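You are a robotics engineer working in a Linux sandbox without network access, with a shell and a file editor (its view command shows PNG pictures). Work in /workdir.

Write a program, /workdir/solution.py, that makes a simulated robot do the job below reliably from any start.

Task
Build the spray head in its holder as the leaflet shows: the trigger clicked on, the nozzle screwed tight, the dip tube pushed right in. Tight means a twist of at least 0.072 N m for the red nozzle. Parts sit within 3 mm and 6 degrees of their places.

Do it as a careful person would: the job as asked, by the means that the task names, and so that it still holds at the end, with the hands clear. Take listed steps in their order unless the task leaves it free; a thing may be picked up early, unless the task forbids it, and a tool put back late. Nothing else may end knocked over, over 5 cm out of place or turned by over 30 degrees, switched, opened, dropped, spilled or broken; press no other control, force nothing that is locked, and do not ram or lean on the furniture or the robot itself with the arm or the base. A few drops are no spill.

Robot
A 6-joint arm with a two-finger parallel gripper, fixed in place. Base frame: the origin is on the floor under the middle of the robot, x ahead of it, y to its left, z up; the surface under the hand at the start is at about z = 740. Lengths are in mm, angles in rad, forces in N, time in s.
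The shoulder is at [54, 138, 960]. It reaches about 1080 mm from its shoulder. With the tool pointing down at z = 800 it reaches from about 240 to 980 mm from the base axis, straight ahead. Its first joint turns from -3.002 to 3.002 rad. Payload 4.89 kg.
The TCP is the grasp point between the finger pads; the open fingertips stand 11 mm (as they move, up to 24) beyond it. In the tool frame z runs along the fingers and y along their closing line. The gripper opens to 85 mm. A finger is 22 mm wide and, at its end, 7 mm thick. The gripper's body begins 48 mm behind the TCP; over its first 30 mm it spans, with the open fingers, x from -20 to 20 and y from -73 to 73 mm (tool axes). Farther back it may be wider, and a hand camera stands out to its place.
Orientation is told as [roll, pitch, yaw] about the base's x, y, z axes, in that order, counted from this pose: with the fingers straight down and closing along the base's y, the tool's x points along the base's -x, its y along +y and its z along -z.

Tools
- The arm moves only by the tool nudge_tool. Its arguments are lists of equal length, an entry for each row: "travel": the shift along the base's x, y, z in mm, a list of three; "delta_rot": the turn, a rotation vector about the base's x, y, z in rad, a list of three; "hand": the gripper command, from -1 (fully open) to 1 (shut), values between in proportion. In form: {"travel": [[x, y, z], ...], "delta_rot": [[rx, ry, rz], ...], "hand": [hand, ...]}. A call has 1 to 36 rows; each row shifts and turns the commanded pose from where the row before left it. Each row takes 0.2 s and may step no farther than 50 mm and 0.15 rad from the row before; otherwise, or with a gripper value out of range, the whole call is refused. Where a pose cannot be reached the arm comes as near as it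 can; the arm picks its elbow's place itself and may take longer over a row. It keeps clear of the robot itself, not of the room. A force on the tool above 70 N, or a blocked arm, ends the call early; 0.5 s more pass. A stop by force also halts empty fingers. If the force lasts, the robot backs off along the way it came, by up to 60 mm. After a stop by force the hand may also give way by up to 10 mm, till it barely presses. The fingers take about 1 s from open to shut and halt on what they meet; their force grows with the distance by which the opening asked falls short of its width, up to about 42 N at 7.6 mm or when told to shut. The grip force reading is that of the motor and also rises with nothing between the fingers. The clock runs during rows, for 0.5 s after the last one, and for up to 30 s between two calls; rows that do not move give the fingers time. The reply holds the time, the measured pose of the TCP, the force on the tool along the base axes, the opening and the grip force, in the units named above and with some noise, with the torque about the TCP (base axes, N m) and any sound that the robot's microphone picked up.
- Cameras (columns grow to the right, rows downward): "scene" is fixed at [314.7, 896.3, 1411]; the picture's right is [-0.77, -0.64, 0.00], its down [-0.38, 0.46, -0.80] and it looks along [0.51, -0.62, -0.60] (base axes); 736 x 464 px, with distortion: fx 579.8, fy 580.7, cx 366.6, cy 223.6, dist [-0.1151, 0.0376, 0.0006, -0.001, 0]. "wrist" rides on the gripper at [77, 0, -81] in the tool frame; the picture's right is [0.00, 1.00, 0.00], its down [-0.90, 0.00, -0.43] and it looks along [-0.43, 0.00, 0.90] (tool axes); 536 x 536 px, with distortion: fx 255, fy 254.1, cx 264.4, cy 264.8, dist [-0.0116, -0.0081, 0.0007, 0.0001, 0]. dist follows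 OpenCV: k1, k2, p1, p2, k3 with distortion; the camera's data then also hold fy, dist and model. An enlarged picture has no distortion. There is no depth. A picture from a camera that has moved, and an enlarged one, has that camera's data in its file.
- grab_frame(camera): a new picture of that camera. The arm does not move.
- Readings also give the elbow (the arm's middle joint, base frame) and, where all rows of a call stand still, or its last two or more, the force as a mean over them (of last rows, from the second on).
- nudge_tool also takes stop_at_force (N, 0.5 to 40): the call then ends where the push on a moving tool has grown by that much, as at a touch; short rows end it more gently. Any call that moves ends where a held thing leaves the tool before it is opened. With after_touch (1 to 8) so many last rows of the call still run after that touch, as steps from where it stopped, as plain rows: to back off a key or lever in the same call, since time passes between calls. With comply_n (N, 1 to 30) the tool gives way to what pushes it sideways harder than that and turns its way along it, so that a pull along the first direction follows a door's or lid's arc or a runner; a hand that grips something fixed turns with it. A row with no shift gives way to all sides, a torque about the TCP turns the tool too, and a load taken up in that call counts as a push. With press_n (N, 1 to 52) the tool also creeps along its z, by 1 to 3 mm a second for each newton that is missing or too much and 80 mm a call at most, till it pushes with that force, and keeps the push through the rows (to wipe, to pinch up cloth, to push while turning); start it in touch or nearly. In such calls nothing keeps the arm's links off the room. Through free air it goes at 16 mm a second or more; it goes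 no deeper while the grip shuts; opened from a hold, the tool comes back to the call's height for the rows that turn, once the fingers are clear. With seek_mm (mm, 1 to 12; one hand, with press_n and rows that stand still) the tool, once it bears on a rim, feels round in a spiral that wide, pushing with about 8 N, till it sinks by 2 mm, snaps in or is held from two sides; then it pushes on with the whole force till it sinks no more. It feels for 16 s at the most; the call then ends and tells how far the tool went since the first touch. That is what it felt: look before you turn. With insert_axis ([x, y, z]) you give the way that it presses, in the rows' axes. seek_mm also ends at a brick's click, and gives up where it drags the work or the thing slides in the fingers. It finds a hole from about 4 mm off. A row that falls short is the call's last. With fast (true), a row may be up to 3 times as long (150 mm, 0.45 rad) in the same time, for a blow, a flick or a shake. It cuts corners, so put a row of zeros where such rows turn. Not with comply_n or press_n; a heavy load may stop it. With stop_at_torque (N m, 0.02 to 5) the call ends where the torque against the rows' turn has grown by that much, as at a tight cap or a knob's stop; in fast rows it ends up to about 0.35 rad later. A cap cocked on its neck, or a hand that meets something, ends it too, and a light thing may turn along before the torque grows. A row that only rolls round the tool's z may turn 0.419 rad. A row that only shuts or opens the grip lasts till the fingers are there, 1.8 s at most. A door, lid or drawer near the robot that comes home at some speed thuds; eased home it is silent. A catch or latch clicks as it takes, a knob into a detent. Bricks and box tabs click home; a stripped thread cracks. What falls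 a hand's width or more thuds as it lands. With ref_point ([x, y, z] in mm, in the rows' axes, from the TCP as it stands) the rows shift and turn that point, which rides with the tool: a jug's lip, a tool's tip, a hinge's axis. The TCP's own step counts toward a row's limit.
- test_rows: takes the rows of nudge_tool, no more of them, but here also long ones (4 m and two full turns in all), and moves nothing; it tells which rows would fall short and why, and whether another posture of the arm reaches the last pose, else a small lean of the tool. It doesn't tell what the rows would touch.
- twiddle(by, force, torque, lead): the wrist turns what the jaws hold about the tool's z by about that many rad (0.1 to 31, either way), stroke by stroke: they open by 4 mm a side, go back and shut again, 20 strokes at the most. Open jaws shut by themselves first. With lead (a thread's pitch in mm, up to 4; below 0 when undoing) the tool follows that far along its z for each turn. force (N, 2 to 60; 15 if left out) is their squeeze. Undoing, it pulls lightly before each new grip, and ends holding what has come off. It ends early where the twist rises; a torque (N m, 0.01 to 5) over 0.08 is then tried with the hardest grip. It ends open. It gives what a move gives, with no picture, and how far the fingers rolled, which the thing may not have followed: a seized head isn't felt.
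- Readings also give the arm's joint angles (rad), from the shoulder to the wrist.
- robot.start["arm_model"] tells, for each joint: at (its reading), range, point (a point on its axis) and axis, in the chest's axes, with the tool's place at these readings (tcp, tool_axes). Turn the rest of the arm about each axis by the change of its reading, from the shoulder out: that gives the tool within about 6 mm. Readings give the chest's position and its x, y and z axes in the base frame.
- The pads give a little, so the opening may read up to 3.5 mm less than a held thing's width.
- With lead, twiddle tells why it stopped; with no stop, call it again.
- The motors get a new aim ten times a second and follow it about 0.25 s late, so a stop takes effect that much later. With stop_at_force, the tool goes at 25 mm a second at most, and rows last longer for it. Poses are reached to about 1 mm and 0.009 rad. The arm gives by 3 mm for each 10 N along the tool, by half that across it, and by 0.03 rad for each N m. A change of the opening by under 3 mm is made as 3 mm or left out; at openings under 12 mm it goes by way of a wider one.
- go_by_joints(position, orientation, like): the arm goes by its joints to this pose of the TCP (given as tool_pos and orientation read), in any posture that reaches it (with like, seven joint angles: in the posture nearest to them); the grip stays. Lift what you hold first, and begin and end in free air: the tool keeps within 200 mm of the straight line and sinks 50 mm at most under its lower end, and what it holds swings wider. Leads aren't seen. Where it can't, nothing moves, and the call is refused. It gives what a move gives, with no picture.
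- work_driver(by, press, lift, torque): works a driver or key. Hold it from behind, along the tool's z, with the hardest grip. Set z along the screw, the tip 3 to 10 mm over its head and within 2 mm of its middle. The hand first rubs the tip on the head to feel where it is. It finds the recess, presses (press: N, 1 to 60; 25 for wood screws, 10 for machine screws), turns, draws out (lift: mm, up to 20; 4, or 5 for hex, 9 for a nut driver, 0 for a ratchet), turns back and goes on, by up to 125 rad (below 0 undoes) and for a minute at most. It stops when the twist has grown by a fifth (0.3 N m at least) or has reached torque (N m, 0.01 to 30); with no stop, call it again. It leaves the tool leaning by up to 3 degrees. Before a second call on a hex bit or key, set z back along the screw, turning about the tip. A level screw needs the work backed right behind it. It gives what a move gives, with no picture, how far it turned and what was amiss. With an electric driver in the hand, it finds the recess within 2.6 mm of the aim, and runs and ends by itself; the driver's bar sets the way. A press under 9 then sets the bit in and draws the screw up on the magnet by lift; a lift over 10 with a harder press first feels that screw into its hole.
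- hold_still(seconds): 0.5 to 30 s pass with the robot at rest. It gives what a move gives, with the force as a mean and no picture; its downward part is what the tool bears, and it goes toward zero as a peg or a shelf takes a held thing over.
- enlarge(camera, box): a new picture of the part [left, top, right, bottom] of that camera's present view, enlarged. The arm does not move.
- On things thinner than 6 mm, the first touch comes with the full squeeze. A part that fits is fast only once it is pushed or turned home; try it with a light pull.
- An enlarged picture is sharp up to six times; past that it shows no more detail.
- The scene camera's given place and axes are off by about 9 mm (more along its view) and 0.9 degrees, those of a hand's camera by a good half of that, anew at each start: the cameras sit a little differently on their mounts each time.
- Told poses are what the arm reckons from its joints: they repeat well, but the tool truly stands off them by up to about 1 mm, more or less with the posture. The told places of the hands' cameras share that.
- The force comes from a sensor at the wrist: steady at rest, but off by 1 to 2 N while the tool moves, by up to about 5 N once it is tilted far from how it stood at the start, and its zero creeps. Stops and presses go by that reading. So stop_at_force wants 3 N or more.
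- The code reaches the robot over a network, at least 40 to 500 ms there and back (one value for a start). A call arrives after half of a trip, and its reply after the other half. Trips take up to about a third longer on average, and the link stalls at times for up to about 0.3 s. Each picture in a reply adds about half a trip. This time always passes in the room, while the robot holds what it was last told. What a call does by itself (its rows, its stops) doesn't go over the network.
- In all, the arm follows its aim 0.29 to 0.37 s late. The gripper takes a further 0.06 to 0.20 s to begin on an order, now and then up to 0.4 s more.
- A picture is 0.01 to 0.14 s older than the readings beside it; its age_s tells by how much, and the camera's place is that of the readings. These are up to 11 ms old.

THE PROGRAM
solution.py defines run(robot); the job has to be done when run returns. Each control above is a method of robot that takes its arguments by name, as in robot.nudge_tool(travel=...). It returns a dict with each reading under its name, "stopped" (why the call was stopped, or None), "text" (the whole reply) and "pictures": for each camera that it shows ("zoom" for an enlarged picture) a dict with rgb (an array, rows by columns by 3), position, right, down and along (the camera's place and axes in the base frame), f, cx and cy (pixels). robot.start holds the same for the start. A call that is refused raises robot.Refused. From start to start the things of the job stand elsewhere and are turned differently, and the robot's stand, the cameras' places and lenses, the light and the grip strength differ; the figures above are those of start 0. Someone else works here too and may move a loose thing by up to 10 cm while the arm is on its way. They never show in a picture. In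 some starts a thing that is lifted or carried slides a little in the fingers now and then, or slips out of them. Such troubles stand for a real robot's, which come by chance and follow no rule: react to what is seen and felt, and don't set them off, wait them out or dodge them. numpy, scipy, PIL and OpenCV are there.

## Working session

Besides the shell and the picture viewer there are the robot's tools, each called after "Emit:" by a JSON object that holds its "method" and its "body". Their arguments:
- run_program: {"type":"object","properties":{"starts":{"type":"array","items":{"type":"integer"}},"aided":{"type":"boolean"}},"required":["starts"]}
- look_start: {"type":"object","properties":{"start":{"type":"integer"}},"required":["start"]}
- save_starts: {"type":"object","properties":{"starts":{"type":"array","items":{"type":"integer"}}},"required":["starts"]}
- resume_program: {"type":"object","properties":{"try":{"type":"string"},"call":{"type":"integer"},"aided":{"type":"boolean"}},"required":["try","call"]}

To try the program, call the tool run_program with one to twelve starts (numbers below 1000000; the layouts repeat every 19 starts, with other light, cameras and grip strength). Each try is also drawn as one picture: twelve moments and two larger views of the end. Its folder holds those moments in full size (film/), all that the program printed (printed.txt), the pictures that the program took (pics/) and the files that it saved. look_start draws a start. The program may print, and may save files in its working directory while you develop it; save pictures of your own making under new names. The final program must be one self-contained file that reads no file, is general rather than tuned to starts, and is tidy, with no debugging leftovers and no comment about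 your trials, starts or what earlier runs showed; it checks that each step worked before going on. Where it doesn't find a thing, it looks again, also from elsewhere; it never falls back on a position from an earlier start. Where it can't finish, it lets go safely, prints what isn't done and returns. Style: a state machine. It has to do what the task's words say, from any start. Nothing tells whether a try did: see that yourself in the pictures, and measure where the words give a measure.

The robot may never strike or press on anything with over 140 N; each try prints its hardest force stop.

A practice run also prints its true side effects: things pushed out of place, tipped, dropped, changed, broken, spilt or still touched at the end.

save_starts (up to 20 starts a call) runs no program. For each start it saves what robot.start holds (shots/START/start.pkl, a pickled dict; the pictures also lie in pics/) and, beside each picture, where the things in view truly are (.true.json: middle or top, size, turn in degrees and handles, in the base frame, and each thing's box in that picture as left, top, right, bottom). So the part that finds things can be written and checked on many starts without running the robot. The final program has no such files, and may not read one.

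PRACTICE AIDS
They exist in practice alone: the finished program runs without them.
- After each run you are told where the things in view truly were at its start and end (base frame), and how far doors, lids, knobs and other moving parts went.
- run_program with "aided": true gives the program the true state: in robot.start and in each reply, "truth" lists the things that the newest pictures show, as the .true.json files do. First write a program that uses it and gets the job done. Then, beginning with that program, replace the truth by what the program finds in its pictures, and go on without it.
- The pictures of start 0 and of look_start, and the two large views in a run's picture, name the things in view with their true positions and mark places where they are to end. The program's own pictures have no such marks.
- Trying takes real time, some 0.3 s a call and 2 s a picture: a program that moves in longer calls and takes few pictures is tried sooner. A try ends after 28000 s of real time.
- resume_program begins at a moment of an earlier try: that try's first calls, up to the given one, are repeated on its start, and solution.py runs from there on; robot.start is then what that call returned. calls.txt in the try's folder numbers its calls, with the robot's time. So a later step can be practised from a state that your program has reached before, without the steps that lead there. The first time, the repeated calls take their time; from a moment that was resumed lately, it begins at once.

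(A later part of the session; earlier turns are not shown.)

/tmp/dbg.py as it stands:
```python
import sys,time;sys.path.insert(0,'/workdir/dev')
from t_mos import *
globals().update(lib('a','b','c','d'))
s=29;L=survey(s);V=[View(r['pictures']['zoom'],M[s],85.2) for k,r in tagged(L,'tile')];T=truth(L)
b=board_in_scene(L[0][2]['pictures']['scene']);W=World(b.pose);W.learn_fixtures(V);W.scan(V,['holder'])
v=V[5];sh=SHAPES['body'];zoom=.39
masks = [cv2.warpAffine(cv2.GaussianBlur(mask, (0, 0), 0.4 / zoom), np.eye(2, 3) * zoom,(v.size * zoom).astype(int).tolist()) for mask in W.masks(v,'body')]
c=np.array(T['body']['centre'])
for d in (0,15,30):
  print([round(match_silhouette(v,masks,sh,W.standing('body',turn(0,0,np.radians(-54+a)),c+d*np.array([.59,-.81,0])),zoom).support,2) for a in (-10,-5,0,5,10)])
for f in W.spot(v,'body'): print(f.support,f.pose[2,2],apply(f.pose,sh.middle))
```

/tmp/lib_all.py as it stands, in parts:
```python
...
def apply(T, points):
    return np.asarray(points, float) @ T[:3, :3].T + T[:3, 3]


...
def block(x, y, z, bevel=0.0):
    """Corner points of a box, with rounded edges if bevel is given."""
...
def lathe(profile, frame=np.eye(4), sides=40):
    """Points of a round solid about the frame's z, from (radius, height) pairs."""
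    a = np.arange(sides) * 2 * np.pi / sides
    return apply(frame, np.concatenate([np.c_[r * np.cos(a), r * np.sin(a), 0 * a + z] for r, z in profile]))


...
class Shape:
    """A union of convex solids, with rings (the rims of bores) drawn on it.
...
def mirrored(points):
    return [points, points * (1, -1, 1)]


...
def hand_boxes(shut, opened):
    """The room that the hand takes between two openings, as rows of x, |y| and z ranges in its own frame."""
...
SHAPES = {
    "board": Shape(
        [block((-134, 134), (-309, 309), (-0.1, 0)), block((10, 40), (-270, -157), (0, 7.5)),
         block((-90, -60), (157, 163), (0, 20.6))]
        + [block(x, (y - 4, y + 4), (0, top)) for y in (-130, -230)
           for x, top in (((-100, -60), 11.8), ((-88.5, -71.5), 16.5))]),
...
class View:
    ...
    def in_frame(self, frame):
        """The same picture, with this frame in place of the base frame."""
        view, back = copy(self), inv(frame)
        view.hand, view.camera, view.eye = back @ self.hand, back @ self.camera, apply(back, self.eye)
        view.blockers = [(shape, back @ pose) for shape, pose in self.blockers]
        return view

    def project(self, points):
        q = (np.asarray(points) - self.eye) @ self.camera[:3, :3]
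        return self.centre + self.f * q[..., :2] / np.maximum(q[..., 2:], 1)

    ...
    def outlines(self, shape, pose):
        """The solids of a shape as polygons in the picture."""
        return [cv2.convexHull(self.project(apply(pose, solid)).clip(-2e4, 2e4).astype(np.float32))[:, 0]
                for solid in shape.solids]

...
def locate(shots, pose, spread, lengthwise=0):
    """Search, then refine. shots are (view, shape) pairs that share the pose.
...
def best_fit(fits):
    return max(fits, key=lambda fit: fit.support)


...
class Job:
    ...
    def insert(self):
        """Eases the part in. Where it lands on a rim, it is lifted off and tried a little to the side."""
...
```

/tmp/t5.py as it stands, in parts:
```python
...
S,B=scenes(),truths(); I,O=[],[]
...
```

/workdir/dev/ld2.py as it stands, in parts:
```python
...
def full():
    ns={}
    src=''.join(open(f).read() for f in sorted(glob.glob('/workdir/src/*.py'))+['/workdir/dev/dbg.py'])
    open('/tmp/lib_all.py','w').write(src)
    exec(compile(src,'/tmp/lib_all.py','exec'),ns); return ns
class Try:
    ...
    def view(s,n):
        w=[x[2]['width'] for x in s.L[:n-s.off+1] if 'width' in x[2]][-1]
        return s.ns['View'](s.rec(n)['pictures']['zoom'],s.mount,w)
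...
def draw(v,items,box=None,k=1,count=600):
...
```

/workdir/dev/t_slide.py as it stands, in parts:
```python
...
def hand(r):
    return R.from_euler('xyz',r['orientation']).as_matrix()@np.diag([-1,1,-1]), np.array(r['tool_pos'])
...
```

```bash
cd /workdir && cat src/b_fit.py && sed -n 280,316p src/f_job.py && cat dev/t_tip.py && cat dev/ld2.py
```

```text
# ---------------------------------------------------------------- pictures and outline fitting

CAMERA_ON_HAND = shift(77, 0, -80.6) @ turn(0, -np.arcsin(0.4302), 0) @ turn(0, 0, np.pi / 2)
Fit = namedtuple("Fit", "pose support")


def camera_pose(picture):
    u, _, vt = np.linalg.svd(np.array([picture["right"], picture["down"], picture["along"]]).T)
    T = shift(*picture["position"])
    T[:3, :3] = u @ vt
    return T


def paint(canvas, polygons):
    for polygon in polygons:
        cv2.fillConvexPoly(canvas, np.round(polygon * 16).astype(np.int32), 1, shift=4)
    return canvas


def grown(mask, pixels):
    size = 2 * round(pixels) + 1
    return cv2.dilate(mask, cv2.getStructuringElement(cv2.MORPH_ELLIPSE, (size, size)))


class View:
    """An enlarged picture of the wrist camera, which sits at mount in the hand's frame."""

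    def __init__(self, picture, mount, width):
        self.hand = camera_pose(picture) @ inv(CAMERA_ON_HAND)
        self.camera = self.hand @ mount
        self.eye = self.camera[:3, 3]
        self.rgb = np.asarray(picture["rgb"])
        self.f, self.centre = picture["f"], np.array([picture["cx"], picture["cy"]])
        self.size = np.array(self.rgb.shape[1::-1])
        self.tones = cv2.GaussianBlur(np.sqrt(self.rgb.astype(np.float32) + 4), (0, 0), 0.9)
        self.fingers = fingers(width)
        self.blockers = [(self.fingers, self.hand)]
        self.focus = None
        self.strengths = {}

    def in_frame(self, frame):
        """The same picture, with this frame in place of the base frame."""
        view, back = copy(self), inv(frame)
        view.hand, view.camera, view.eye = back @ self.hand, back @ self.camera, apply(back, self.eye)
        view.blockers = [(shape, back @ pose) for shape, pose in self.blockers]
        return view

    def project(self, points):
        q = (np.asarray(points) - self.eye) @ self.camera[:3, :3]
        return self.centre + self.f * q[..., :2] / np.maximum(q[..., 2:], 1)

    def shows(self, pixels, border=3):
        return ((pixels > border) & (pixels < self.size - 1 - border)).all(-1)

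    def sees(self, points):
        """Which points are in the picture with none of the blockers in front of them."""
        seen = self.shows(self.project(points))
        for other, where in self.blockers:
            seen[seen] = ~other.hides(apply(inv(where), points[seen]), apply(inv(where), self.eye), 0.15)
        return seen

    def on_level(self, pixels, z):
        """The points at height z that these pixels show."""
        flat = (np.asarray(pixels, float) - self.centre) / self.f
        rays = flat @ self.camera[:3, :2].T + self.camera[:3, 2]
        return self.eye + rays * (z - self.eye[2]) / rays[..., 2:]

    def scale(self, point):
        """Pixels per mm at a point."""
        return self.f / ((point - self.eye) @ self.camera[:3, 2])

    @property
    def board_scale(self):
        return self.scale(self.on_level(self.size / 2, BOARD_Z))

    def covered(self, polygons, margin):
        """Which pixels lie in these polygons, or within a margin (mm) of them."""
        return grown(paint(np.zeros(self.size[::-1], np.uint8), polygons), margin * self.board_scale) > 0

    def outlines(self, shape, pose):
        """The solids of a shape as polygons in the picture."""
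        return [cv2.convexHull(self.project(apply(pose, solid)).clip(-2e4, 2e4).astype(np.float32))[:, 0]
                for solid in shape.solids]

    def edges(self, shape, pose, count):
        """About count visible edge points of a shape (within the focus): places, pixels and normals in the picture."""
        samples = []
        for middle, radius in [self.focus] if self.focus else [(shape.middle, shape.radius)] + shape.ends:
            step = max(14 * radius / count, 3 / self.scale(apply(pose, middle)))
            points, along = shape.edges(apply(inv(pose), self.eye), step)
            samples.append(np.c_[points, along][norm(points - middle, axis=1) <= radius])
        samples = np.concatenate(samples)
        points, along = apply(pose, samples[:, :3]), samples[:, 3:] @ pose[:3, :3].T
        pixels, keep = self.project(points), self.sees(points)
        normals = unit(self.project(points + 0.01 * along) - pixels + 1e-9)[:, ::-1] * (1, -1)
        return points[keep], pixels[keep], normals[keep]

    def edge_strength(self, blur):
        """Edge strength (0 to 255) for each of eight directions, spread over blur pixels."""
        if blur in self.strengths:
            return self.strengths[blur]
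        smooth = cv2.GaussianBlur(self.tones, (0, 0), max(0.5, blur / 2))
        gx, gy = (cv2.Sobel(smooth, -1, *order, scale=max(1, blur / 2) / 4) for order in ((1, 0), (0, 1)))
        xx, xy, yy = (gx * gx).sum(2), (gx * gy).sum(2), (gy * gy).sum(2)
        maps = []
        for a in np.arange(8) * np.pi / 8:
            c, s = np.float32([np.cos(a), np.sin(a)])
            across, lengthwise = c * c * xx + 2 * c * s * xy + s * s * yy, s * s * xx - 2 * c * s * xy + c * c * yy
            g = np.sqrt(np.maximum(across - 2 * lengthwise, 0))
            maps.append(np.uint8(cv2.GaussianBlur(255 * g / (g + 0.35), (0, 0), max(0.5, blur / 3))))
        self.strengths[blur] = np.array(maps)
        return self.strengths[blur]

    def nearest_edges(self, pixels, normals, reach):
        """For each pixel: the offset along its normal to the likeliest edge, and that edge's weight."""
        steps = np.arange(-reach - 1.5, reach + 1.6, 0.5)
        profile = 0
        for side in (-1.5, 0, 1.5):
            line = (pixels + side * normals[:, ::-1] * (1, -1))[:, None] + steps[:, None] * normals[:, None]
            profile = profile + cv2.remap(self.tones, line.astype(np.float32), None, cv2.INTER_CUBIC,
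                                          borderMode=cv2.BORDER_REPLICATE) / 3
        slope = norm(profile[:, 2:] - profile[:, :-2], axis=2)
        before, here, after, steps = slope[:, :-2], slope[:, 1:-1], slope[:, 2:], steps[2:-2]
        peak = (here >= before) & (here > after)
        best = np.where(peak, np.minimum(here, 0.8) * np.exp(-0.5 * (steps / (0.6 * reach)) ** 2), 0).argmax(1)
        before, here, after, peak = (m[np.arange(len(best)), best] for m in (before, here, after, peak))
        offset = steps[best] + peak * 0.25 * (before - after) / np.minimum(before - 2 * here + after, -1e-6)
        return offset, peak * np.clip((here - 0.07) / 0.25, 0, 1)


def direction_bins(normals):
    return np.round(np.arctan2(normals[:, 1], normals[:, 0]) * 8 / np.pi).astype(int) % 8


def nudged(pose, pivot, change):
    return shift(*(pivot + change[:3])) @ turn(*change[3:]) @ shift(*-pivot) @ pose


def pixel_motion(view, points, pivot):
    """How the pixels of points move with each of the six pose changes: (n, 2, 6)."""
    moves = [np.broadcast_to(axis, points.shape) for axis in np.eye(3)]
    moves += [np.cross(axis, points - pivot) for axis in np.eye(3)]
    return np.stack([view.project(points + 1e-3 * m) - view.project(points) for m in moves], -1) * 1e3


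def search(shots, pose, spread, rounds=3):
    """The pose, within about spread (three shifts, three turns), whose edges match the pictures best."""
    spread, random = np.array(spread, float), np.random.default_rng(0)
    for _ in range(rounds):
        pivot = apply(pose, shots[0][1].middle)
        changes = np.r_[np.zeros((1, 6)), random.uniform(-1, 1, (3000, 6)) * spread]
        scores = np.zeros(len(changes))
        for view, shape in shots:
            points, pixels, normals = view.edges(shape, pose, 160)
            if len(points) == 0:
                continue
            maps = view.edge_strength(int(np.clip(spread[:3].max() * view.scale(pivot) / 6 + 0.5, 1, 10)))
            moved = np.round(pixels[..., None] + pixel_motion(view, points, pivot) @ changes.T).astype(int)
            u, v = moved[:, 0].clip(0, view.size[0] - 1), moved[:, 1].clip(0, view.size[1] - 1)
            scores += maps[direction_bins(normals)[:, None], v, u].sum(0)
        pose = nudged(pose, pivot, changes[scores.argmax()])
        spread = spread * 0.4
    return pose


def refine(shots, pose, spread, reaches=(7, 5, 3, 2.5), count=450):
    """Least-squares fit of the edges, held to the first pose by spread; support is the share that match."""
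    stiffness = np.diag(1 / np.maximum(spread, 1e-5) ** 2) * 30
    total, support = np.zeros(6), 0.0
    for reach in reaches:
        pivot, rows = apply(pose, shots[0][1].middle), []
        for view, shape in shots:
            points, pixels, normals = view.edges(shape, pose, count)
            if len(points):
                slopes = (pixel_motion(view, points, pivot) * normals[..., None]).sum(1)
                rows.append(np.c_[(slopes, *view.nearest_edges(pixels, normals, reach))])
        if not rows:
            return Fit(pose, 0.0)
        rows = np.concatenate(rows)
        slopes, offsets, weights, change = rows[:, :6], rows[:, 6], rows[:, 7], np.zeros(6)
        for width in np.array([0.8, 0.5, 0.4, 0.3, 0.3, 0.3]) * reach:
            robust = weights / (1 + ((offsets - slopes @ change) / width) ** 2)
            change = np.linalg.solve(slopes.T * robust @ slopes + stiffness,
                                     slopes.T * robust @ offsets - stiffness @ total)
        pose, total = nudged(pose, pivot, change), total + change
        support = np.mean(np.minimum(2 * weights, 1) * (abs(offsets - slopes @ change) < 1.5))
    return Fit(pose, support)


def locate(shots, pose, spread, lengthwise=0):
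    """Search, then refine. shots are (view, shape) pairs that share the pose.

    A long thing is also tried farther along itself, by up to lengthwise.
    """
    fit = refine(shots, search(shots, pose, spread), spread)
    if not (lengthwise and shots[0][1].ends):
        return fit
    slid = best_fit(refine(shots, fit.pose @ shift(0, 0, along), np.zeros(6), (3,), 150)
                    for along in range(-lengthwise, lengthwise + 1, 2))
    return best_fit([fit, locate(shots, slid.pose, np.minimum(spread, (2, 2, 2, 0.03, 0.03, 0.02)))])


def best_fit(fits):
    return max(fits, key=lambda fit: fit.support)


class Blob:
    """The patch of a mask that lies nearest to a point's place in a picture. It may go on into the unsure pixels."""

    COMPASS = np.array([np.cos(np.arange(8) * np.pi / 4), np.sin(np.arange(8) * np.pi / 4)])

    def __init__(self, view, mask, unsure, point):
        self.view, self.scale = view, view.scale(point)
        solid = 1 - grown(np.uint8(mask < 0.6), 0.25 * self.scale)
        solid = 1 - grown(1 - grown(solid, 2 * self.scale), 1.6 * self.scale)
        distance = cv2.distanceTransform(1 - solid, cv2.DIST_L2, 3).clip(0, view.size.max()) / self.scale
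        self.outside = np.sqrt(np.where(unsure, distance.clip(0, 1), distance) + 1) - 1
        self.outside[[0, -1]] = self.outside[:, [0, -1]] = 1
        count, labels, stats, middles = cv2.connectedComponentsWithStats(solid)
        weights = stats[:, 4] / (norm(middles - view.project(point), axis=1) + 10 * self.scale) ** 2
        pixels = np.argwhere(labels == 1 + weights[1:].argmax())[:, ::-1] if count > 1 else view.size[None] / 2
        self.extents = (pixels @ self.COMPASS).max(0)

    def misfit(self, points):
        """How far sets of points stick out of the mask, and how much of the patch they leave unfilled."""
        pixels = self.view.project(points)
        u, v = np.moveaxis(pixels.clip(0, self.view.size - 1).astype(int), -1, 0)
        unfilled = (self.extents - (pixels @ self.COMPASS).max(-2)).clip(0) / self.scale
        return self.outside[v, u].mean(-1) + 0.25 * (np.sqrt(unfilled + 1) - 1).mean(-1)


def carve(blobs, shape, point, stances, is_round):
    """Poses near a point, in any attitude, at which a shape matches the blobs; the best first, and no two alike."""
    random, skin = np.random.default_rng(0), shape.landmarks - shape.middle

    def misfit(middles, turns):
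        points = middles[:, None] + skin @ turns.transpose(0, 2, 1)
        return sum(blob.misfit(points) for blob in blobs) + 0.05 * (TABLE_Z - points[..., 2].min(1)).clip(0)

    middles = point + random.uniform(-1, 1, (6000, 3)) * (8 + shape.radius / 4)
    turns = Rotation.from_quat(random.normal(size=(6000, 4))).as_matrix()
    turns[::2] = Rotation.from_rotvec(random.uniform(-np.pi, np.pi, (3000, 1)) * UP).as_matrix()
    turns[::2] = turns[::2] @ random.choice(stances, 3000)[:, :3, :3]
    misfits = misfit(middles, turns)
    for spread, count in zip(0.4 * 0.84 ** np.arange(20), [120, 120, 90, 90, 60, 60] + [35] * 14):
        best, size = np.argsort(misfits)[:count], 30 * count
        changes = random.normal(0, spread, (size, 6)) * random.random((size, 1)) * (np.arange(size) % 30 > 0)[:, None]
        middles = middles[best].repeat(30, 0) + changes[:, :3] * (10 + shape.radius / 2)
        turns = Rotation.from_rotvec(changes[:, 3:]).as_matrix() @ turns[best].repeat(30, 0)
        misfits = misfit(middles, turns)
        best = misfits.reshape(count, 30).argmin(1) + 30 * np.arange(count)
        middles, turns, misfits = middles[best], turns[best], misfits[best]
    poses, axes = [], slice(2 * is_round, 3)
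    for k in np.argsort(misfits):
        pose = np.r_[np.c_[turns[k], middles[k] - turns[k] @ shape.middle], [(0, 0, 0, 1)]]
        if all(norm((pose - other)[:3, axes]) > 0.4 or norm(apply(pose - other, shape.middle)) > 5 for other in poses):
            poses.append(pose)
    return poses
        raise Setback(f"there is no place to put the {name} down")

    def seat_places(self, space, grasps):
        """The holds at the seat that these grasps allow. Their poses are counted from the seat."""
        name, lifted = self.step.part, raised(self.seat @ shift(0, 0, self.step.loose), 1.5)
        poses = [pose for pose in likenesses(name, lifted) if pose[:3, 2] @ lifted[:3, 2] > 0.9]
        places = space.holds(poses, [grasp for grasp in grasps if grasp.fits], 1.0)
        places = [place for place in places if place.grasp.hand[:3, 0] @ CAMERA_SIDES.get(name, 0 * UP) >= 0] or places
        return [place._replace(pose=inv(lifted) @ place.pose) for place in places]

    # ---- states

    def calibrate(self):
        """Finds where the camera truly sits on the hand, from pictures of the pads."""
        shots = []
        for width in (70, 30):
            self.arm.set_grip(width)
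            view = self.arm.look(apply(self.arm.pose, (5, 0, 5)), width / 2 + 22)
            view = view.in_frame(view.hand)
            view.blockers = []
            shots.append((view, pads(self.arm.width)))
        rough = search(shots, np.eye(4), (14, 12, 16, 0, 0, 0), 4)
        fit = refine(shots, rough, (10, 10, 10, 0.03, 0.03, 0.03), (9, 7, 5, 3, 2.5, 2.5))
        dbg('calibration', fit.support)  #DBG
        if fit.support < 0.7:
            raise Setback("the pads do not show clearly")
        self.arm.mount = inv(fit.pose) @ self.arm.mount
        return self.find_board

    def find_board(self):
        self.world.put("board", board_in_scene(self.arm.robot.grab_frame(camera="scene")["pictures"]["scene"]).pose)
        return self.survey

    def survey(self):
        """Looks over the whole workplace for the things that are missing, each time from other places."""
        world = self.world
        radius = 150 + 20 * min(self.surveys, 2)
import sys,time; sys.path.insert(0,'/workdir/dev')
from ld2 import *
ns=full(); globals().update(ns)
T=Try(ns,'048_start249'); job=T.job(274); W=job.world
rows=[]
for n in (280,287,294,301,308,329):
    v=T.view(n); seat=job.seat
    ring=lambda r,z,F: apply(F,lathe([(r,z)],sides=30))
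    tip=ring(3,0,v.hand@job.held); mouth=np.r_[ring(6.5,13.2,seat),ring(3.3,12,seat)]
    im=draw(v,[mouth]).copy()
    for u,w in v.project(tip): cv2.circle(im,(int(u),int(w)),1,(0,0,255),-1)
    rows.append(im[100:,:])
    print(n,apply(inv(seat),tip.mean(0)), v.scale(tip.mean(0)), (inv(seat)@v.camera)[:3,3])
cv2.imwrite('/tmp/a.png',np.vstack([np.hstack(rows[:3]),np.hstack(rows[3:])]))
import pickle,glob,sys,os,numpy as np,cv2
def full():
    ns={}
    src=''.join(open(f).read() for f in sorted(glob.glob('/workdir/src/*.py'))+['/workdir/dev/dbg.py'])
    open('/tmp/lib_all.py','w').write(src)
    exec(compile(src,'/tmp/lib_all.py','exec'),ns); return ns
class Try:
    def __init__(s,ns,run):
        s.ns=ns; s.dir=glob.glob(f'/workdir/runs/{run}')[0]
        s.L=pickle.load(open(s.dir+'/log.pkl','rb')); s.S=pickle.load(open(s.dir+'/states.pkl','rb'))
        s.off=min(s.S)
        pics=sorted(glob.glob(s.dir+'/pics/*_zoom.png'),key=lambda f:int(os.path.basename(f).split('_')[0]))
        en=[k for k,x in enumerate(s.L) if 'zoom' in x[2]['pictures'] and k>0]
        s.files=dict(zip(en[::-1],pics[::-1]))
    def job(s,n):
        name,data,reading=pickle.loads(s.S[n]); job=object.__new__(s.ns['Job']); job.__dict__.update(s.ns['_revive'](data)); job.arm.reading=reading
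        s.mount=job.arm.mount
        return job
    def rec(s,n):
        r=s.L[n-s.off][2]
        if 'zoom' in r['pictures'] and 'rgb' not in r['pictures']['zoom']:
            r=dict(r,pictures=dict(zoom=dict(r['pictures']['zoom'],rgb=cv2.imread(s.files[n-s.off])[...,::-1].copy())))
        return r
    def view(s,n):
        w=[x[2]['width'] for x in s.L[:n-s.off+1] if 'width' in x[2]][-1]
        return s.ns['View'](s.rec(n)['pictures']['zoom'],s.mount,w)
    def truth(s,n,name):
        for x in s.L[:n-s.off+1][::-1]:
            for t in x[2].get('truth') or []:
                if t['name'].split()[-1]==name: return t
def draw(v,items,box=None,k=1,count=600):
    im=np.ascontiguousarray(v.rgb)
    x0,y0,x1,y1=box or (0,0,*v.size)
    im=cv2.resize(im[y0:y1,x0:x1],None,fx=k,fy=k,interpolation=cv2.INTER_CUBIC)
    for it in items:
        px=v.edges(it[0],it[1],count)[1] if not isinstance(it,np.ndarray) else v.project(it)
        for u,w in px: cv2.circle(im,(int(round((u-x0+.5)*k-.5)),int(round((w-y0+.5)*k-.5))),1 if k>1 else 0,(255,255,0),-1)
    return im[...,::-1]
```

```bash
cd /workdir && grep -n "in hand tube\|^STATE\|state" runs/048_start249/debug.txt | tail -40; cat > dev/t_tip2.py <<'E'
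import sys,time; sys.path.insert(0,'/workdir/dev')
from ld2 import *
ns=full(); globals().update(ns)
T=Try(ns,sys.argv[1])
print([(n,pickle.loads(s)[0]) for n,s in T.S.items()][-16:])
for k,x in enumerate(T.L[-100:],len(T.L)-100+T.off): print(k,x[0],end='; ')
E
python3 dev/t_tip2.py 048_start249
```

```text
184:[265] in hand tube 0.8 [-1.6  -0.12 -0.  ] [ 0. -0. -0.]
185:[265] in hand tube 0.7 [-0.92 -0.22  0.97] [ 0.   -0.02 -0.  ]
186:[269] in hand tube 0.71 [ 0.22 -0.31 -0.  ] [-0.  0.  0.]
187:[269] in hand tube 0.66 [ 0.75 -0.38  0.29] [ 0.01 -0.02  0.  ]
195:[281] in hand tube 0.58 [-0.02 -0.01 -0.  ] [-0.  0. -0.]
196:[281] in hand tube 0.66 [ 0.51 -0.07  0.68] [ 0.01 -0.02 -0.  ]
199:[288] in hand tube 0.64 [ 0.01 -0.04  0.  ] [-0. -0. -0.]
200:[288] in hand tube 0.65 [ 0.08 -0.12  0.78] [0.01 0.01 0.  ]
203:[295] in hand tube 0.66 [-0.    0.04 -0.  ] [-0. -0.  0.]
204:[295] in hand tube 0.64 [ 0.07 -0.06  0.92] [-0.    0.01  0.  ]
207:[302] in hand tube 0.66 [-0.01 -0.   -0.  ] [-0.  0.  0.]
208:[302] in hand tube 0.64 [ 0.05 -0.1   0.55] [ 0.    0.01 -0.  ]
211:[309] in hand tube 0.66 [0.   0.01 0.  ] [-0.01 -0.   -0.  ]
212:[309] in hand tube 0.68 [ 0.1  -0.15  1.12] [-0.    0.01  0.  ]
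215:[316] in hand tube 0.66 [ 0.01 -0.02  0.  ] [ 0.  0. -0.]
216:[316] in hand tube 0.67 [ 0.11 -0.17  1.6 ] [0.   0.02 0.  ]
219:[323] in hand tube 0.66 [-0.01  0.02 -0.  ] [-0.01  0.    0.  ]
220:[323] in hand tube 0.67 [ 0.05 -0.07  0.85] [-0.02  0.01  0.  ]
223:[330] in hand tube 0.66 [ 0.   -0.03  0.  ] [ 0.  0. -0.]
224:[330] in hand tube 0.68 [ 0.11 -0.16  1.55] [0.   0.02 0.  ]
250:[371] in hand tube 0.75 [-1.12 -0.05 -0.  ] [-0.01 -0.   -0.  ]
251:[371] in hand tube 0.66 [ 0.12 -0.45  4.62] [-0.02  0.01 -0.  ]
252:[375] in hand tube 0.7 [-0.75  0.05  0.  ] [0. 0. 0.]
253:[375] in hand tube 0.81 [ 0.2  -0.09  2.19] [ 0.   -0.02  0.  ]
256:[379] in hand tube 0.8 [-0.  0. -0.] [ 0. -0. -0.]
257:[379] in hand tube 0.66 [ 0.9  -0.11  1.18] [ 0.01 -0.03 -0.  ]
[(246, 'find'), (253, 'plan'), (263, 'carry'), (271, 'lay_tube'), (274, 'insert'), (333, 'push_tube'), (343, 'release'), (345, 'inspect'), (358, 'plan'), (369, 'carry'), (381, 'lay_tube'), (384, 'insert'), (386, 'push_tube'), (396, 'release'), (398, 'inspect'), (405, 'find')]
310 nudge_tool; 311 nudge_tool; 312 nudge_tool; 313 nudge_tool; 314 nudge_tool; 315 enlarge; 316 enlarge; 317 nudge_tool; 318 nudge_tool; 319 nudge_tool; 320 nudge_tool; 321 nudge_tool; 322 enlarge; 323 enlarge; 324 nudge_tool; 325 nudge_tool; 326 nudge_tool; 327 nudge_tool; 328 nudge_tool; 329 enlarge; 330 enlarge; 331 nudge_tool; 332 nudge_tool; 333 nudge_tool; 334 nudge_tool; 335 nudge_tool; 336 nudge_tool; 337 nudge_tool; 338 nudge_tool; 339 nudge_tool; 340 nudge_tool; 341 nudge_tool; 342 nudge_tool; 343 nudge_tool; 344 nudge_tool; 345 nudge_tool; 346 nudge_tool; 347 nudge_tool; 348 enlarge; 349 nudge_tool; 350 enlarge; 351 nudge_tool; 352 enlarge; 353 nudge_tool; 354 enlarge; 355 nudge_tool; 356 enlarge; 357 nudge_tool; 358 enlarge; 359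 nudge_tool; 360 nudge_tool; 361 enlarge; 362 nudge_tool; 363 nudge_tool; 364 nudge_tool; 365 nudge_tool; 366 nudge_tool; 367 nudge_tool; 368 nudge_tool; 369 nudge_tool; 370 enlarge; 371 enlarge; 372 nudge_tool; 373 nudge_tool; 374 enlarge; 375 enlarge; 376 enlarge; 377 nudge_tool; 378 enlarge; 379 enlarge; 380 enlarge; 381 nudge_tool; 382 nudge_tool; 383 nudge_tool; 384 nudge_tool; 385 nudge_tool; 386 nudge_tool; 387 nudge_tool; 388 nudge_tool; 389 nudge_tool; 390 nudge_tool; 391 nudge_tool; 392 nudge_tool; 393 nudge_tool; 394 nudge_tool; 395 nudge_tool; 396 nudge_tool; 397 nudge_tool; 398 nudge_tool; 399 nudge_tool; 400 nudge_tool; 401 enlarge; 402 nudge_tool; 403 enlarge; 404 nudge_tool; 405 enlarge; 406 nudge_tool; 407 enlarge; 408 nudge_tool; 409 enlarge; 
```

```bash
cd /workdir && cat > dev/t_tip3.py <<'E'
import sys,time; sys.path.insert(0,'/workdir/dev')
from ld2 import *
ns=full(); globals().update(ns)
T=Try(ns,'048_start249')
rows=[]
for st,n in ((271,264),(271,268),(381,370),(381,374)):
    job=T.job(st); v=T.view(n)
    ring=lambda r,z,F: apply(F,lathe([(r,z)],sides=30))
    tip=ring(3,0,v.hand@job.held)
    im=draw(v,[(SHAPES['tube'],v.hand@job.held)]).copy()
    for u,w in v.project(tip): cv2.circle(im,(int(u),int(w)),1,(0,0,255),-1)
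    for o in v.outlines(v.fingers,v.hand): cv2.polylines(im,[o.astype(np.int32)],True,(0,255,0),1)
    rows.append(im); print(job.held.round(2), T.L[n-T.off][1])
cv2.imwrite('/tmp/a.png',np.vstack([np.hstack(rows[:2]),np.hstack(rows[2:])]))
E
python3 dev/t_tip3.py
```

```text
[[ -0.     0.     1.   -50.34]
 [  0.    -1.     0.    -0.6 ]
 [  1.     0.     0.    21.29]
 [  0.     0.     0.     1.  ]] {'camera': 'wrist', 'box': [210, 330, 300, 419]}
[[ -0.     0.     1.   -50.34]
 [  0.    -1.     0.    -0.6 ]
 [  1.     0.     0.    21.29]
 [  0.     0.     0.     1.  ]] {'camera': 'wrist', 'box': [211, 332, 300, 421]}
[[ -0.02  -0.     1.   -49.91]
 [  0.    -1.    -0.    -0.09]
 [  1.     0.     0.02  21.47]
 [  0.     0.     0.     1.  ]] {'camera': 'wrist', 'box': [210, 331, 300, 420]}
[[ -0.02  -0.     1.   -49.91]
 [  0.    -1.    -0.    -0.09]
 [  1.     0.     0.02  21.47]
 [  0.     0.     0.     1.  ]] {'camera': 'wrist', 'box': [211, 332, 300, 421]}
```

View /tmp/a.png

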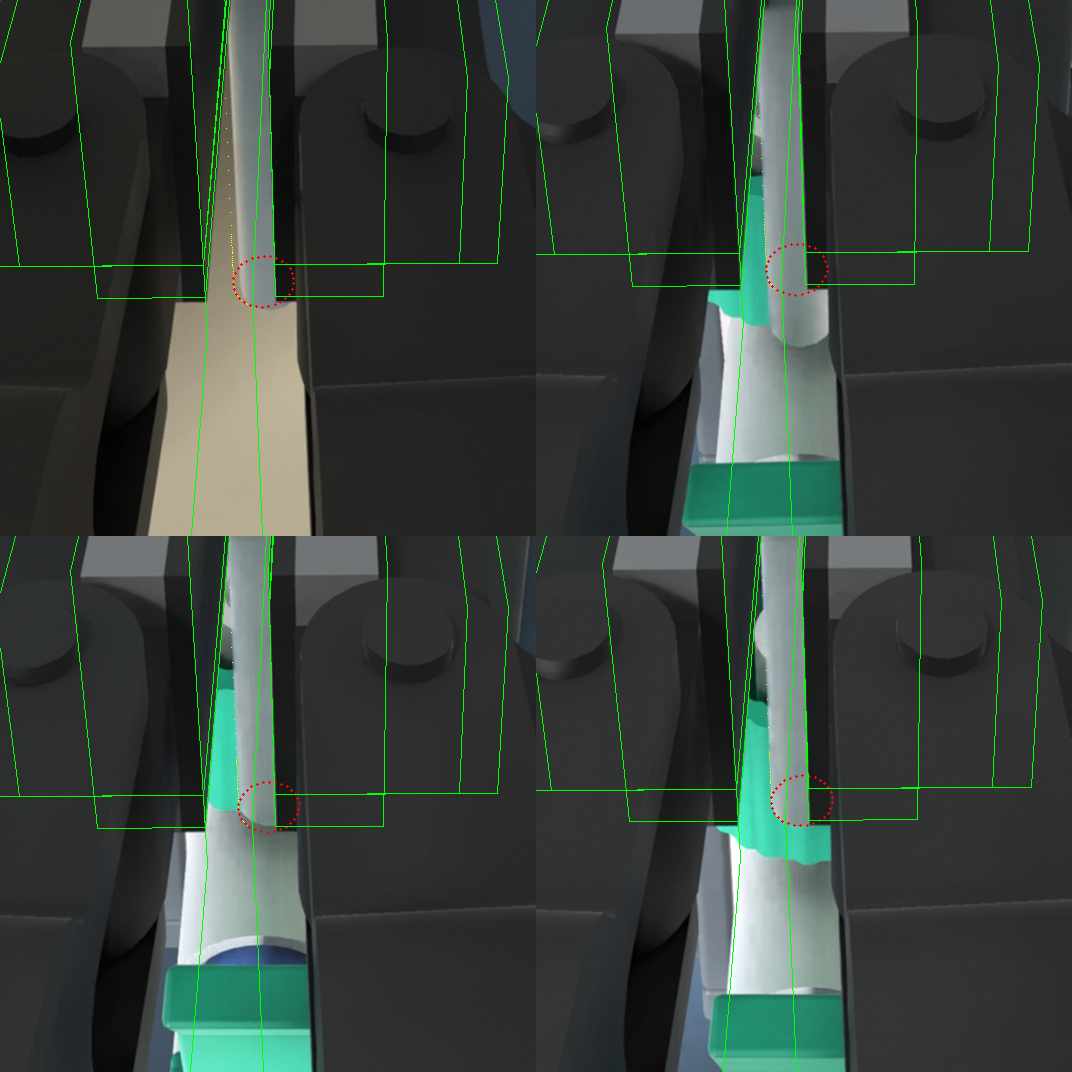

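```bash
cd /workdir && cat > dev/t_tip3.py <<'E'
import sys,time; sys.path.insert(0,'/workdir/dev')
from ld2 import *
ns=full(); globals().update(ns)
T=Try(ns,'048_start249')
rows=[]
for st,n in ((271,265),(271,269),(381,371),(381,375)):
    job=T.job(st); v=T.view(n)
    im=draw(v,[(SHAPES['tube'],v.hand@job.held)]).copy()
    for o in v.outlines(v.fingers,v.hand): cv2.polylines(im,[o.astype(np.int32)],True,(0,255,0),1)
    rows.append(im); print(T.L[n-T.off][1])
cv2.imwrite('/tmp/a.png',np.vstack([np.hstack(rows[:2]),np.hstack(rows[2:])]))
E
python3 dev/t_tip3.py; grep -n "tube" src/e_plan.py src/c_world.py
```

```text
{'camera': 'wrist', 'box': [147, 0, 345, 199]}
{'camera': 'wrist', 'box': [148, 0, 343, 195]}
{'camera': 'wrist', 'box': [146, 0, 346, 200]}
{'camera': 'wrist', 'box': [147, 0, 344, 197]}
src/e_plan.py:68:    "tube": [pinches((0, 0, z), 6, leaning(np.pi / 2), 3, fits=40 < z < 65)
src/c_world.py:20:    "tube": Kind(["grey"], [turn(0, np.pi / 2 - 0.026, 0)], [], 120, True, 0.3),
src/c_world.py:260:        depth, tilt = (12, 0.17) if stereo and name in ("trigger", "tube") else (0, 0)
src/c_world.py:332:        for stance in stances if name not in ("trigger", "tube") else []:
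```

View /tmp/a.png

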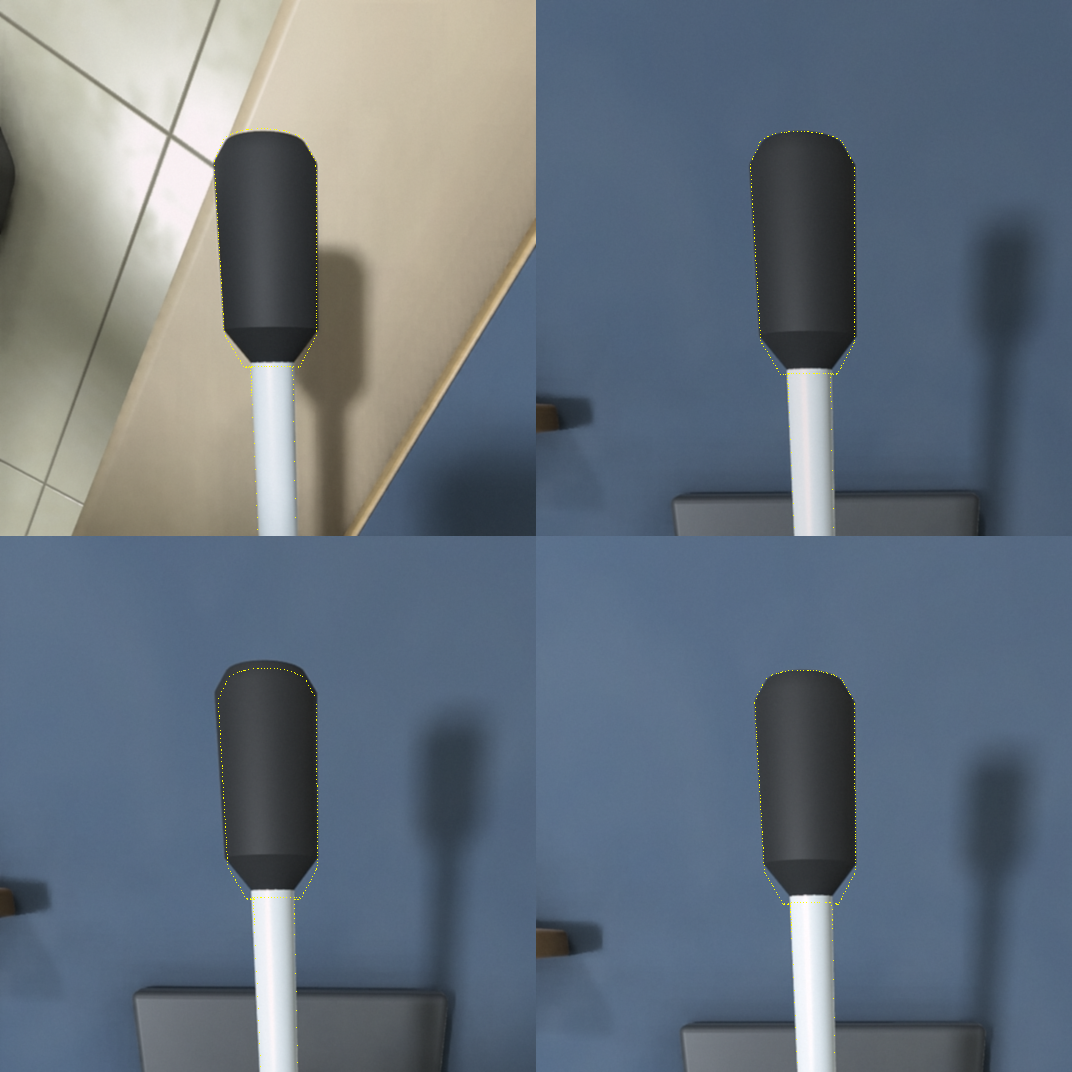

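```bash
cd /workdir && sed -n 40,75p src/e_plan.py && cat > dev/t_tip4.py <<'E'
import sys,time; sys.path.insert(0,'/workdir/dev')
from ld2 import *
ns=full(); globals().update(ns)
def fingers2(width):
    boxes = hand_boxes(width - 1.2, width)[:4]; boxes[3,2]+=2.4
    return Shape([solid for box in boxes for solid in mirrored(block(*box.reshape(3, 2)))])
ns['fingers']=fingers2
ns['SHAPES']['tube']=shape=Shape([lathe([(3, 0), (3, 130)]), lathe([(3.2, 127.4), (6.45, 131), (6.45, 150), (5.2, 152)])],ends=[((0, 0, 1), 7), ((0, 0, 139), 16)])
T=Try(ns,'048_start249')
rows=[]
for st,n in ((271,264),(271,268),(271,280),(381,370),(381,374),(381,378)):
    job=T.job(st); views=[T.view(n),T.view(n+1)]
    shots=[(v.in_frame(v.hand),shape) for v in views]
    firm = best_fit(method(shots, job.held, (2, 0.3, 0, 0.01, 0, 0.004)) for method in (refine, locate))
    slid = locate(shots, firm.pose, (1, 0.3, 5, 0.01, 0.15, 0.004))
    for f in (firm,slid): print(n,round(f.support,2),apply(f.pose,[(0,0,0),(0,0,152)]).round(1).tolist())
    v=views[0]
    im=draw(v,[(shape,v.hand@slid.pose)]).copy()
    for o in v.outlines(v.fingers,v.hand): cv2.polylines(im,[o.astype(np.int32)],True,(0,255,0),1)
    rows.append(im)
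cv2.imwrite('/tmp/a.png',np.vstack([np.hstack(rows[:3]),np.hstack(rows[3:])]))
E
python3 dev/t_tip4.py
```

```text
            + pinches((radius - 9.2, 0, length - slant), width, leaning(3 * np.pi / 4))
            + pinches((0, 0, length / 2), width, leaning(np.pi / 2), reach, (0, aside, -aside))
            + pinches((radius - 5.7, 0, length / 2 - 4), width, leaning(np.pi / 2 - 0.4))
            + pinches((radius - 5.7, 0, length / 2 + 4), width, leaning(np.pi / 2 + 0.4))
            + pinches((0, 0, height / 2), height, leaning(np.pi / 2) @ turn(0, 0, np.pi / 2), reach, (0, 8, -8)))


def possible(name, grasps):
    """Those grasps in which nothing but the pads touches the part."""
    return [grasp for grasp in grasps
            if box_gap(apply(inv(grasp.hand), SHAPES[name].skin), hand_boxes(grasp.width + 1, grasp.width + 6)) > 0]


GRASPS = {name: possible(name, sum(groups, [])) for name, groups in {
    "body": [pinches((-3, 0, 20), 24, leaning(lean), fits=abs(lean) < 0.4) for lean in np.arange(-8, 8) * 0.39]
    + [pinches((0, 0, z), 15, leaning(lean, spin), depth)
       for z, lean, depth in ((54, 0.4, 0), (54, 0.8, 0), (60, 1.57, 4), (62, 2.3, 5)) for spin in SPINS[::2]]
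    + [pinches((53, 0, 16.5), 33, side @ leaning(lean), 5) for side in ON_SIDE + [UPRIGHT] for lean in (-0.6, 0, 0.6)],
    "spring": [round_grasps("spring", 13.6, 6)],
    "piston": [round_grasps("piston", 18, 4.5)],
    "trigger": [pinches((-8, 0, 4), 23.2, leaning(lean), fits=True) for lean in (0, 0.18, 0.367)]
    + [pinches((-8, 0, 6.6), 23.2, leaning(lean), 2) for lean in (-0.3, 0.9, 1.57, 2.9, 3.34, 3.8)]
    + [pinches((-7, 0, 5), 23.2, leaning(2.49))]
    + [pinches((x, 0, 14.8), 15, leaning(lean), 4) for x in (17, 27) for lean in (-0.2, 0.3, 0.8)]
    + [pinches((x, 0, z), 5.2, leaning(slope) @ side, -1.5)
       for x, z, slope in ((17, 14.8, 0.01), (37.2, 17.4, 0.26)) for side in ON_SIDE],
    "pin": [round_grasps("pin", 20, 4.2)],
    "nozzle": [round_grasps("nozzle", 22, 13)],
    "tube": [pinches((0, 0, z), 6, leaning(np.pi / 2), 3, fits=40 < z < 65)
             for z in (49, 56, 63, 43, 25, 36, 76, 93, 110, 8)]
    + [pinches((0, 0, z), width, leaning(np.pi / 2 + lean), depth) for z, width, lean, depth in (
        (35, 6, 0.45, -1), (35, 6, -0.45, -1), (105, 6, 0.45, 0), (105, 6, -0.45, 0),
        (143, 12.9, 0, 3), (139, 12.9, -0.45, 1), (135, 12.9, -0.8, -2))],
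}.items()}


264 0.76 [[-50.6, 0.0, 21.3], [101.4, -0.2, 21.3]]
264 0.72 [[-50.1, 0.1, 20.8], [101.9, -0.4, 22.9]]
268 0.67 [[-50.3, -0.6, 21.3], [101.7, -0.3, 21.3]]
268 0.67 [[-50.0, -0.0, 15.4], [101.8, -0.4, 22.4]]
280 0.7 [[-50.3, -0.6, 21.3], [101.7, -0.3, 21.3]]
280 0.72 [[-50.0, -0.0, 15.4], [101.8, -0.4, 22.4]]
370 0.73 [[-49.1, -0.0, 21.5], [102.9, -0.3, 24.4]]
370 0.72 [[-49.2, -0.0, 21.7], [102.8, -0.4, 24.1]]
374 0.77 [[-49.9, -0.1, 21.5], [102.1, -0.2, 24.4]]
374 0.7 [[-49.2, -0.0, 20.8], [102.7, -0.4, 26.9]]
378 0.77 [[-49.9, -0.1, 21.5], [102.1, -0.2, 24.4]]
378 0.74 [[-49.1, -0.0, 20.7], [102.7, -0.4, 27.1]]
```

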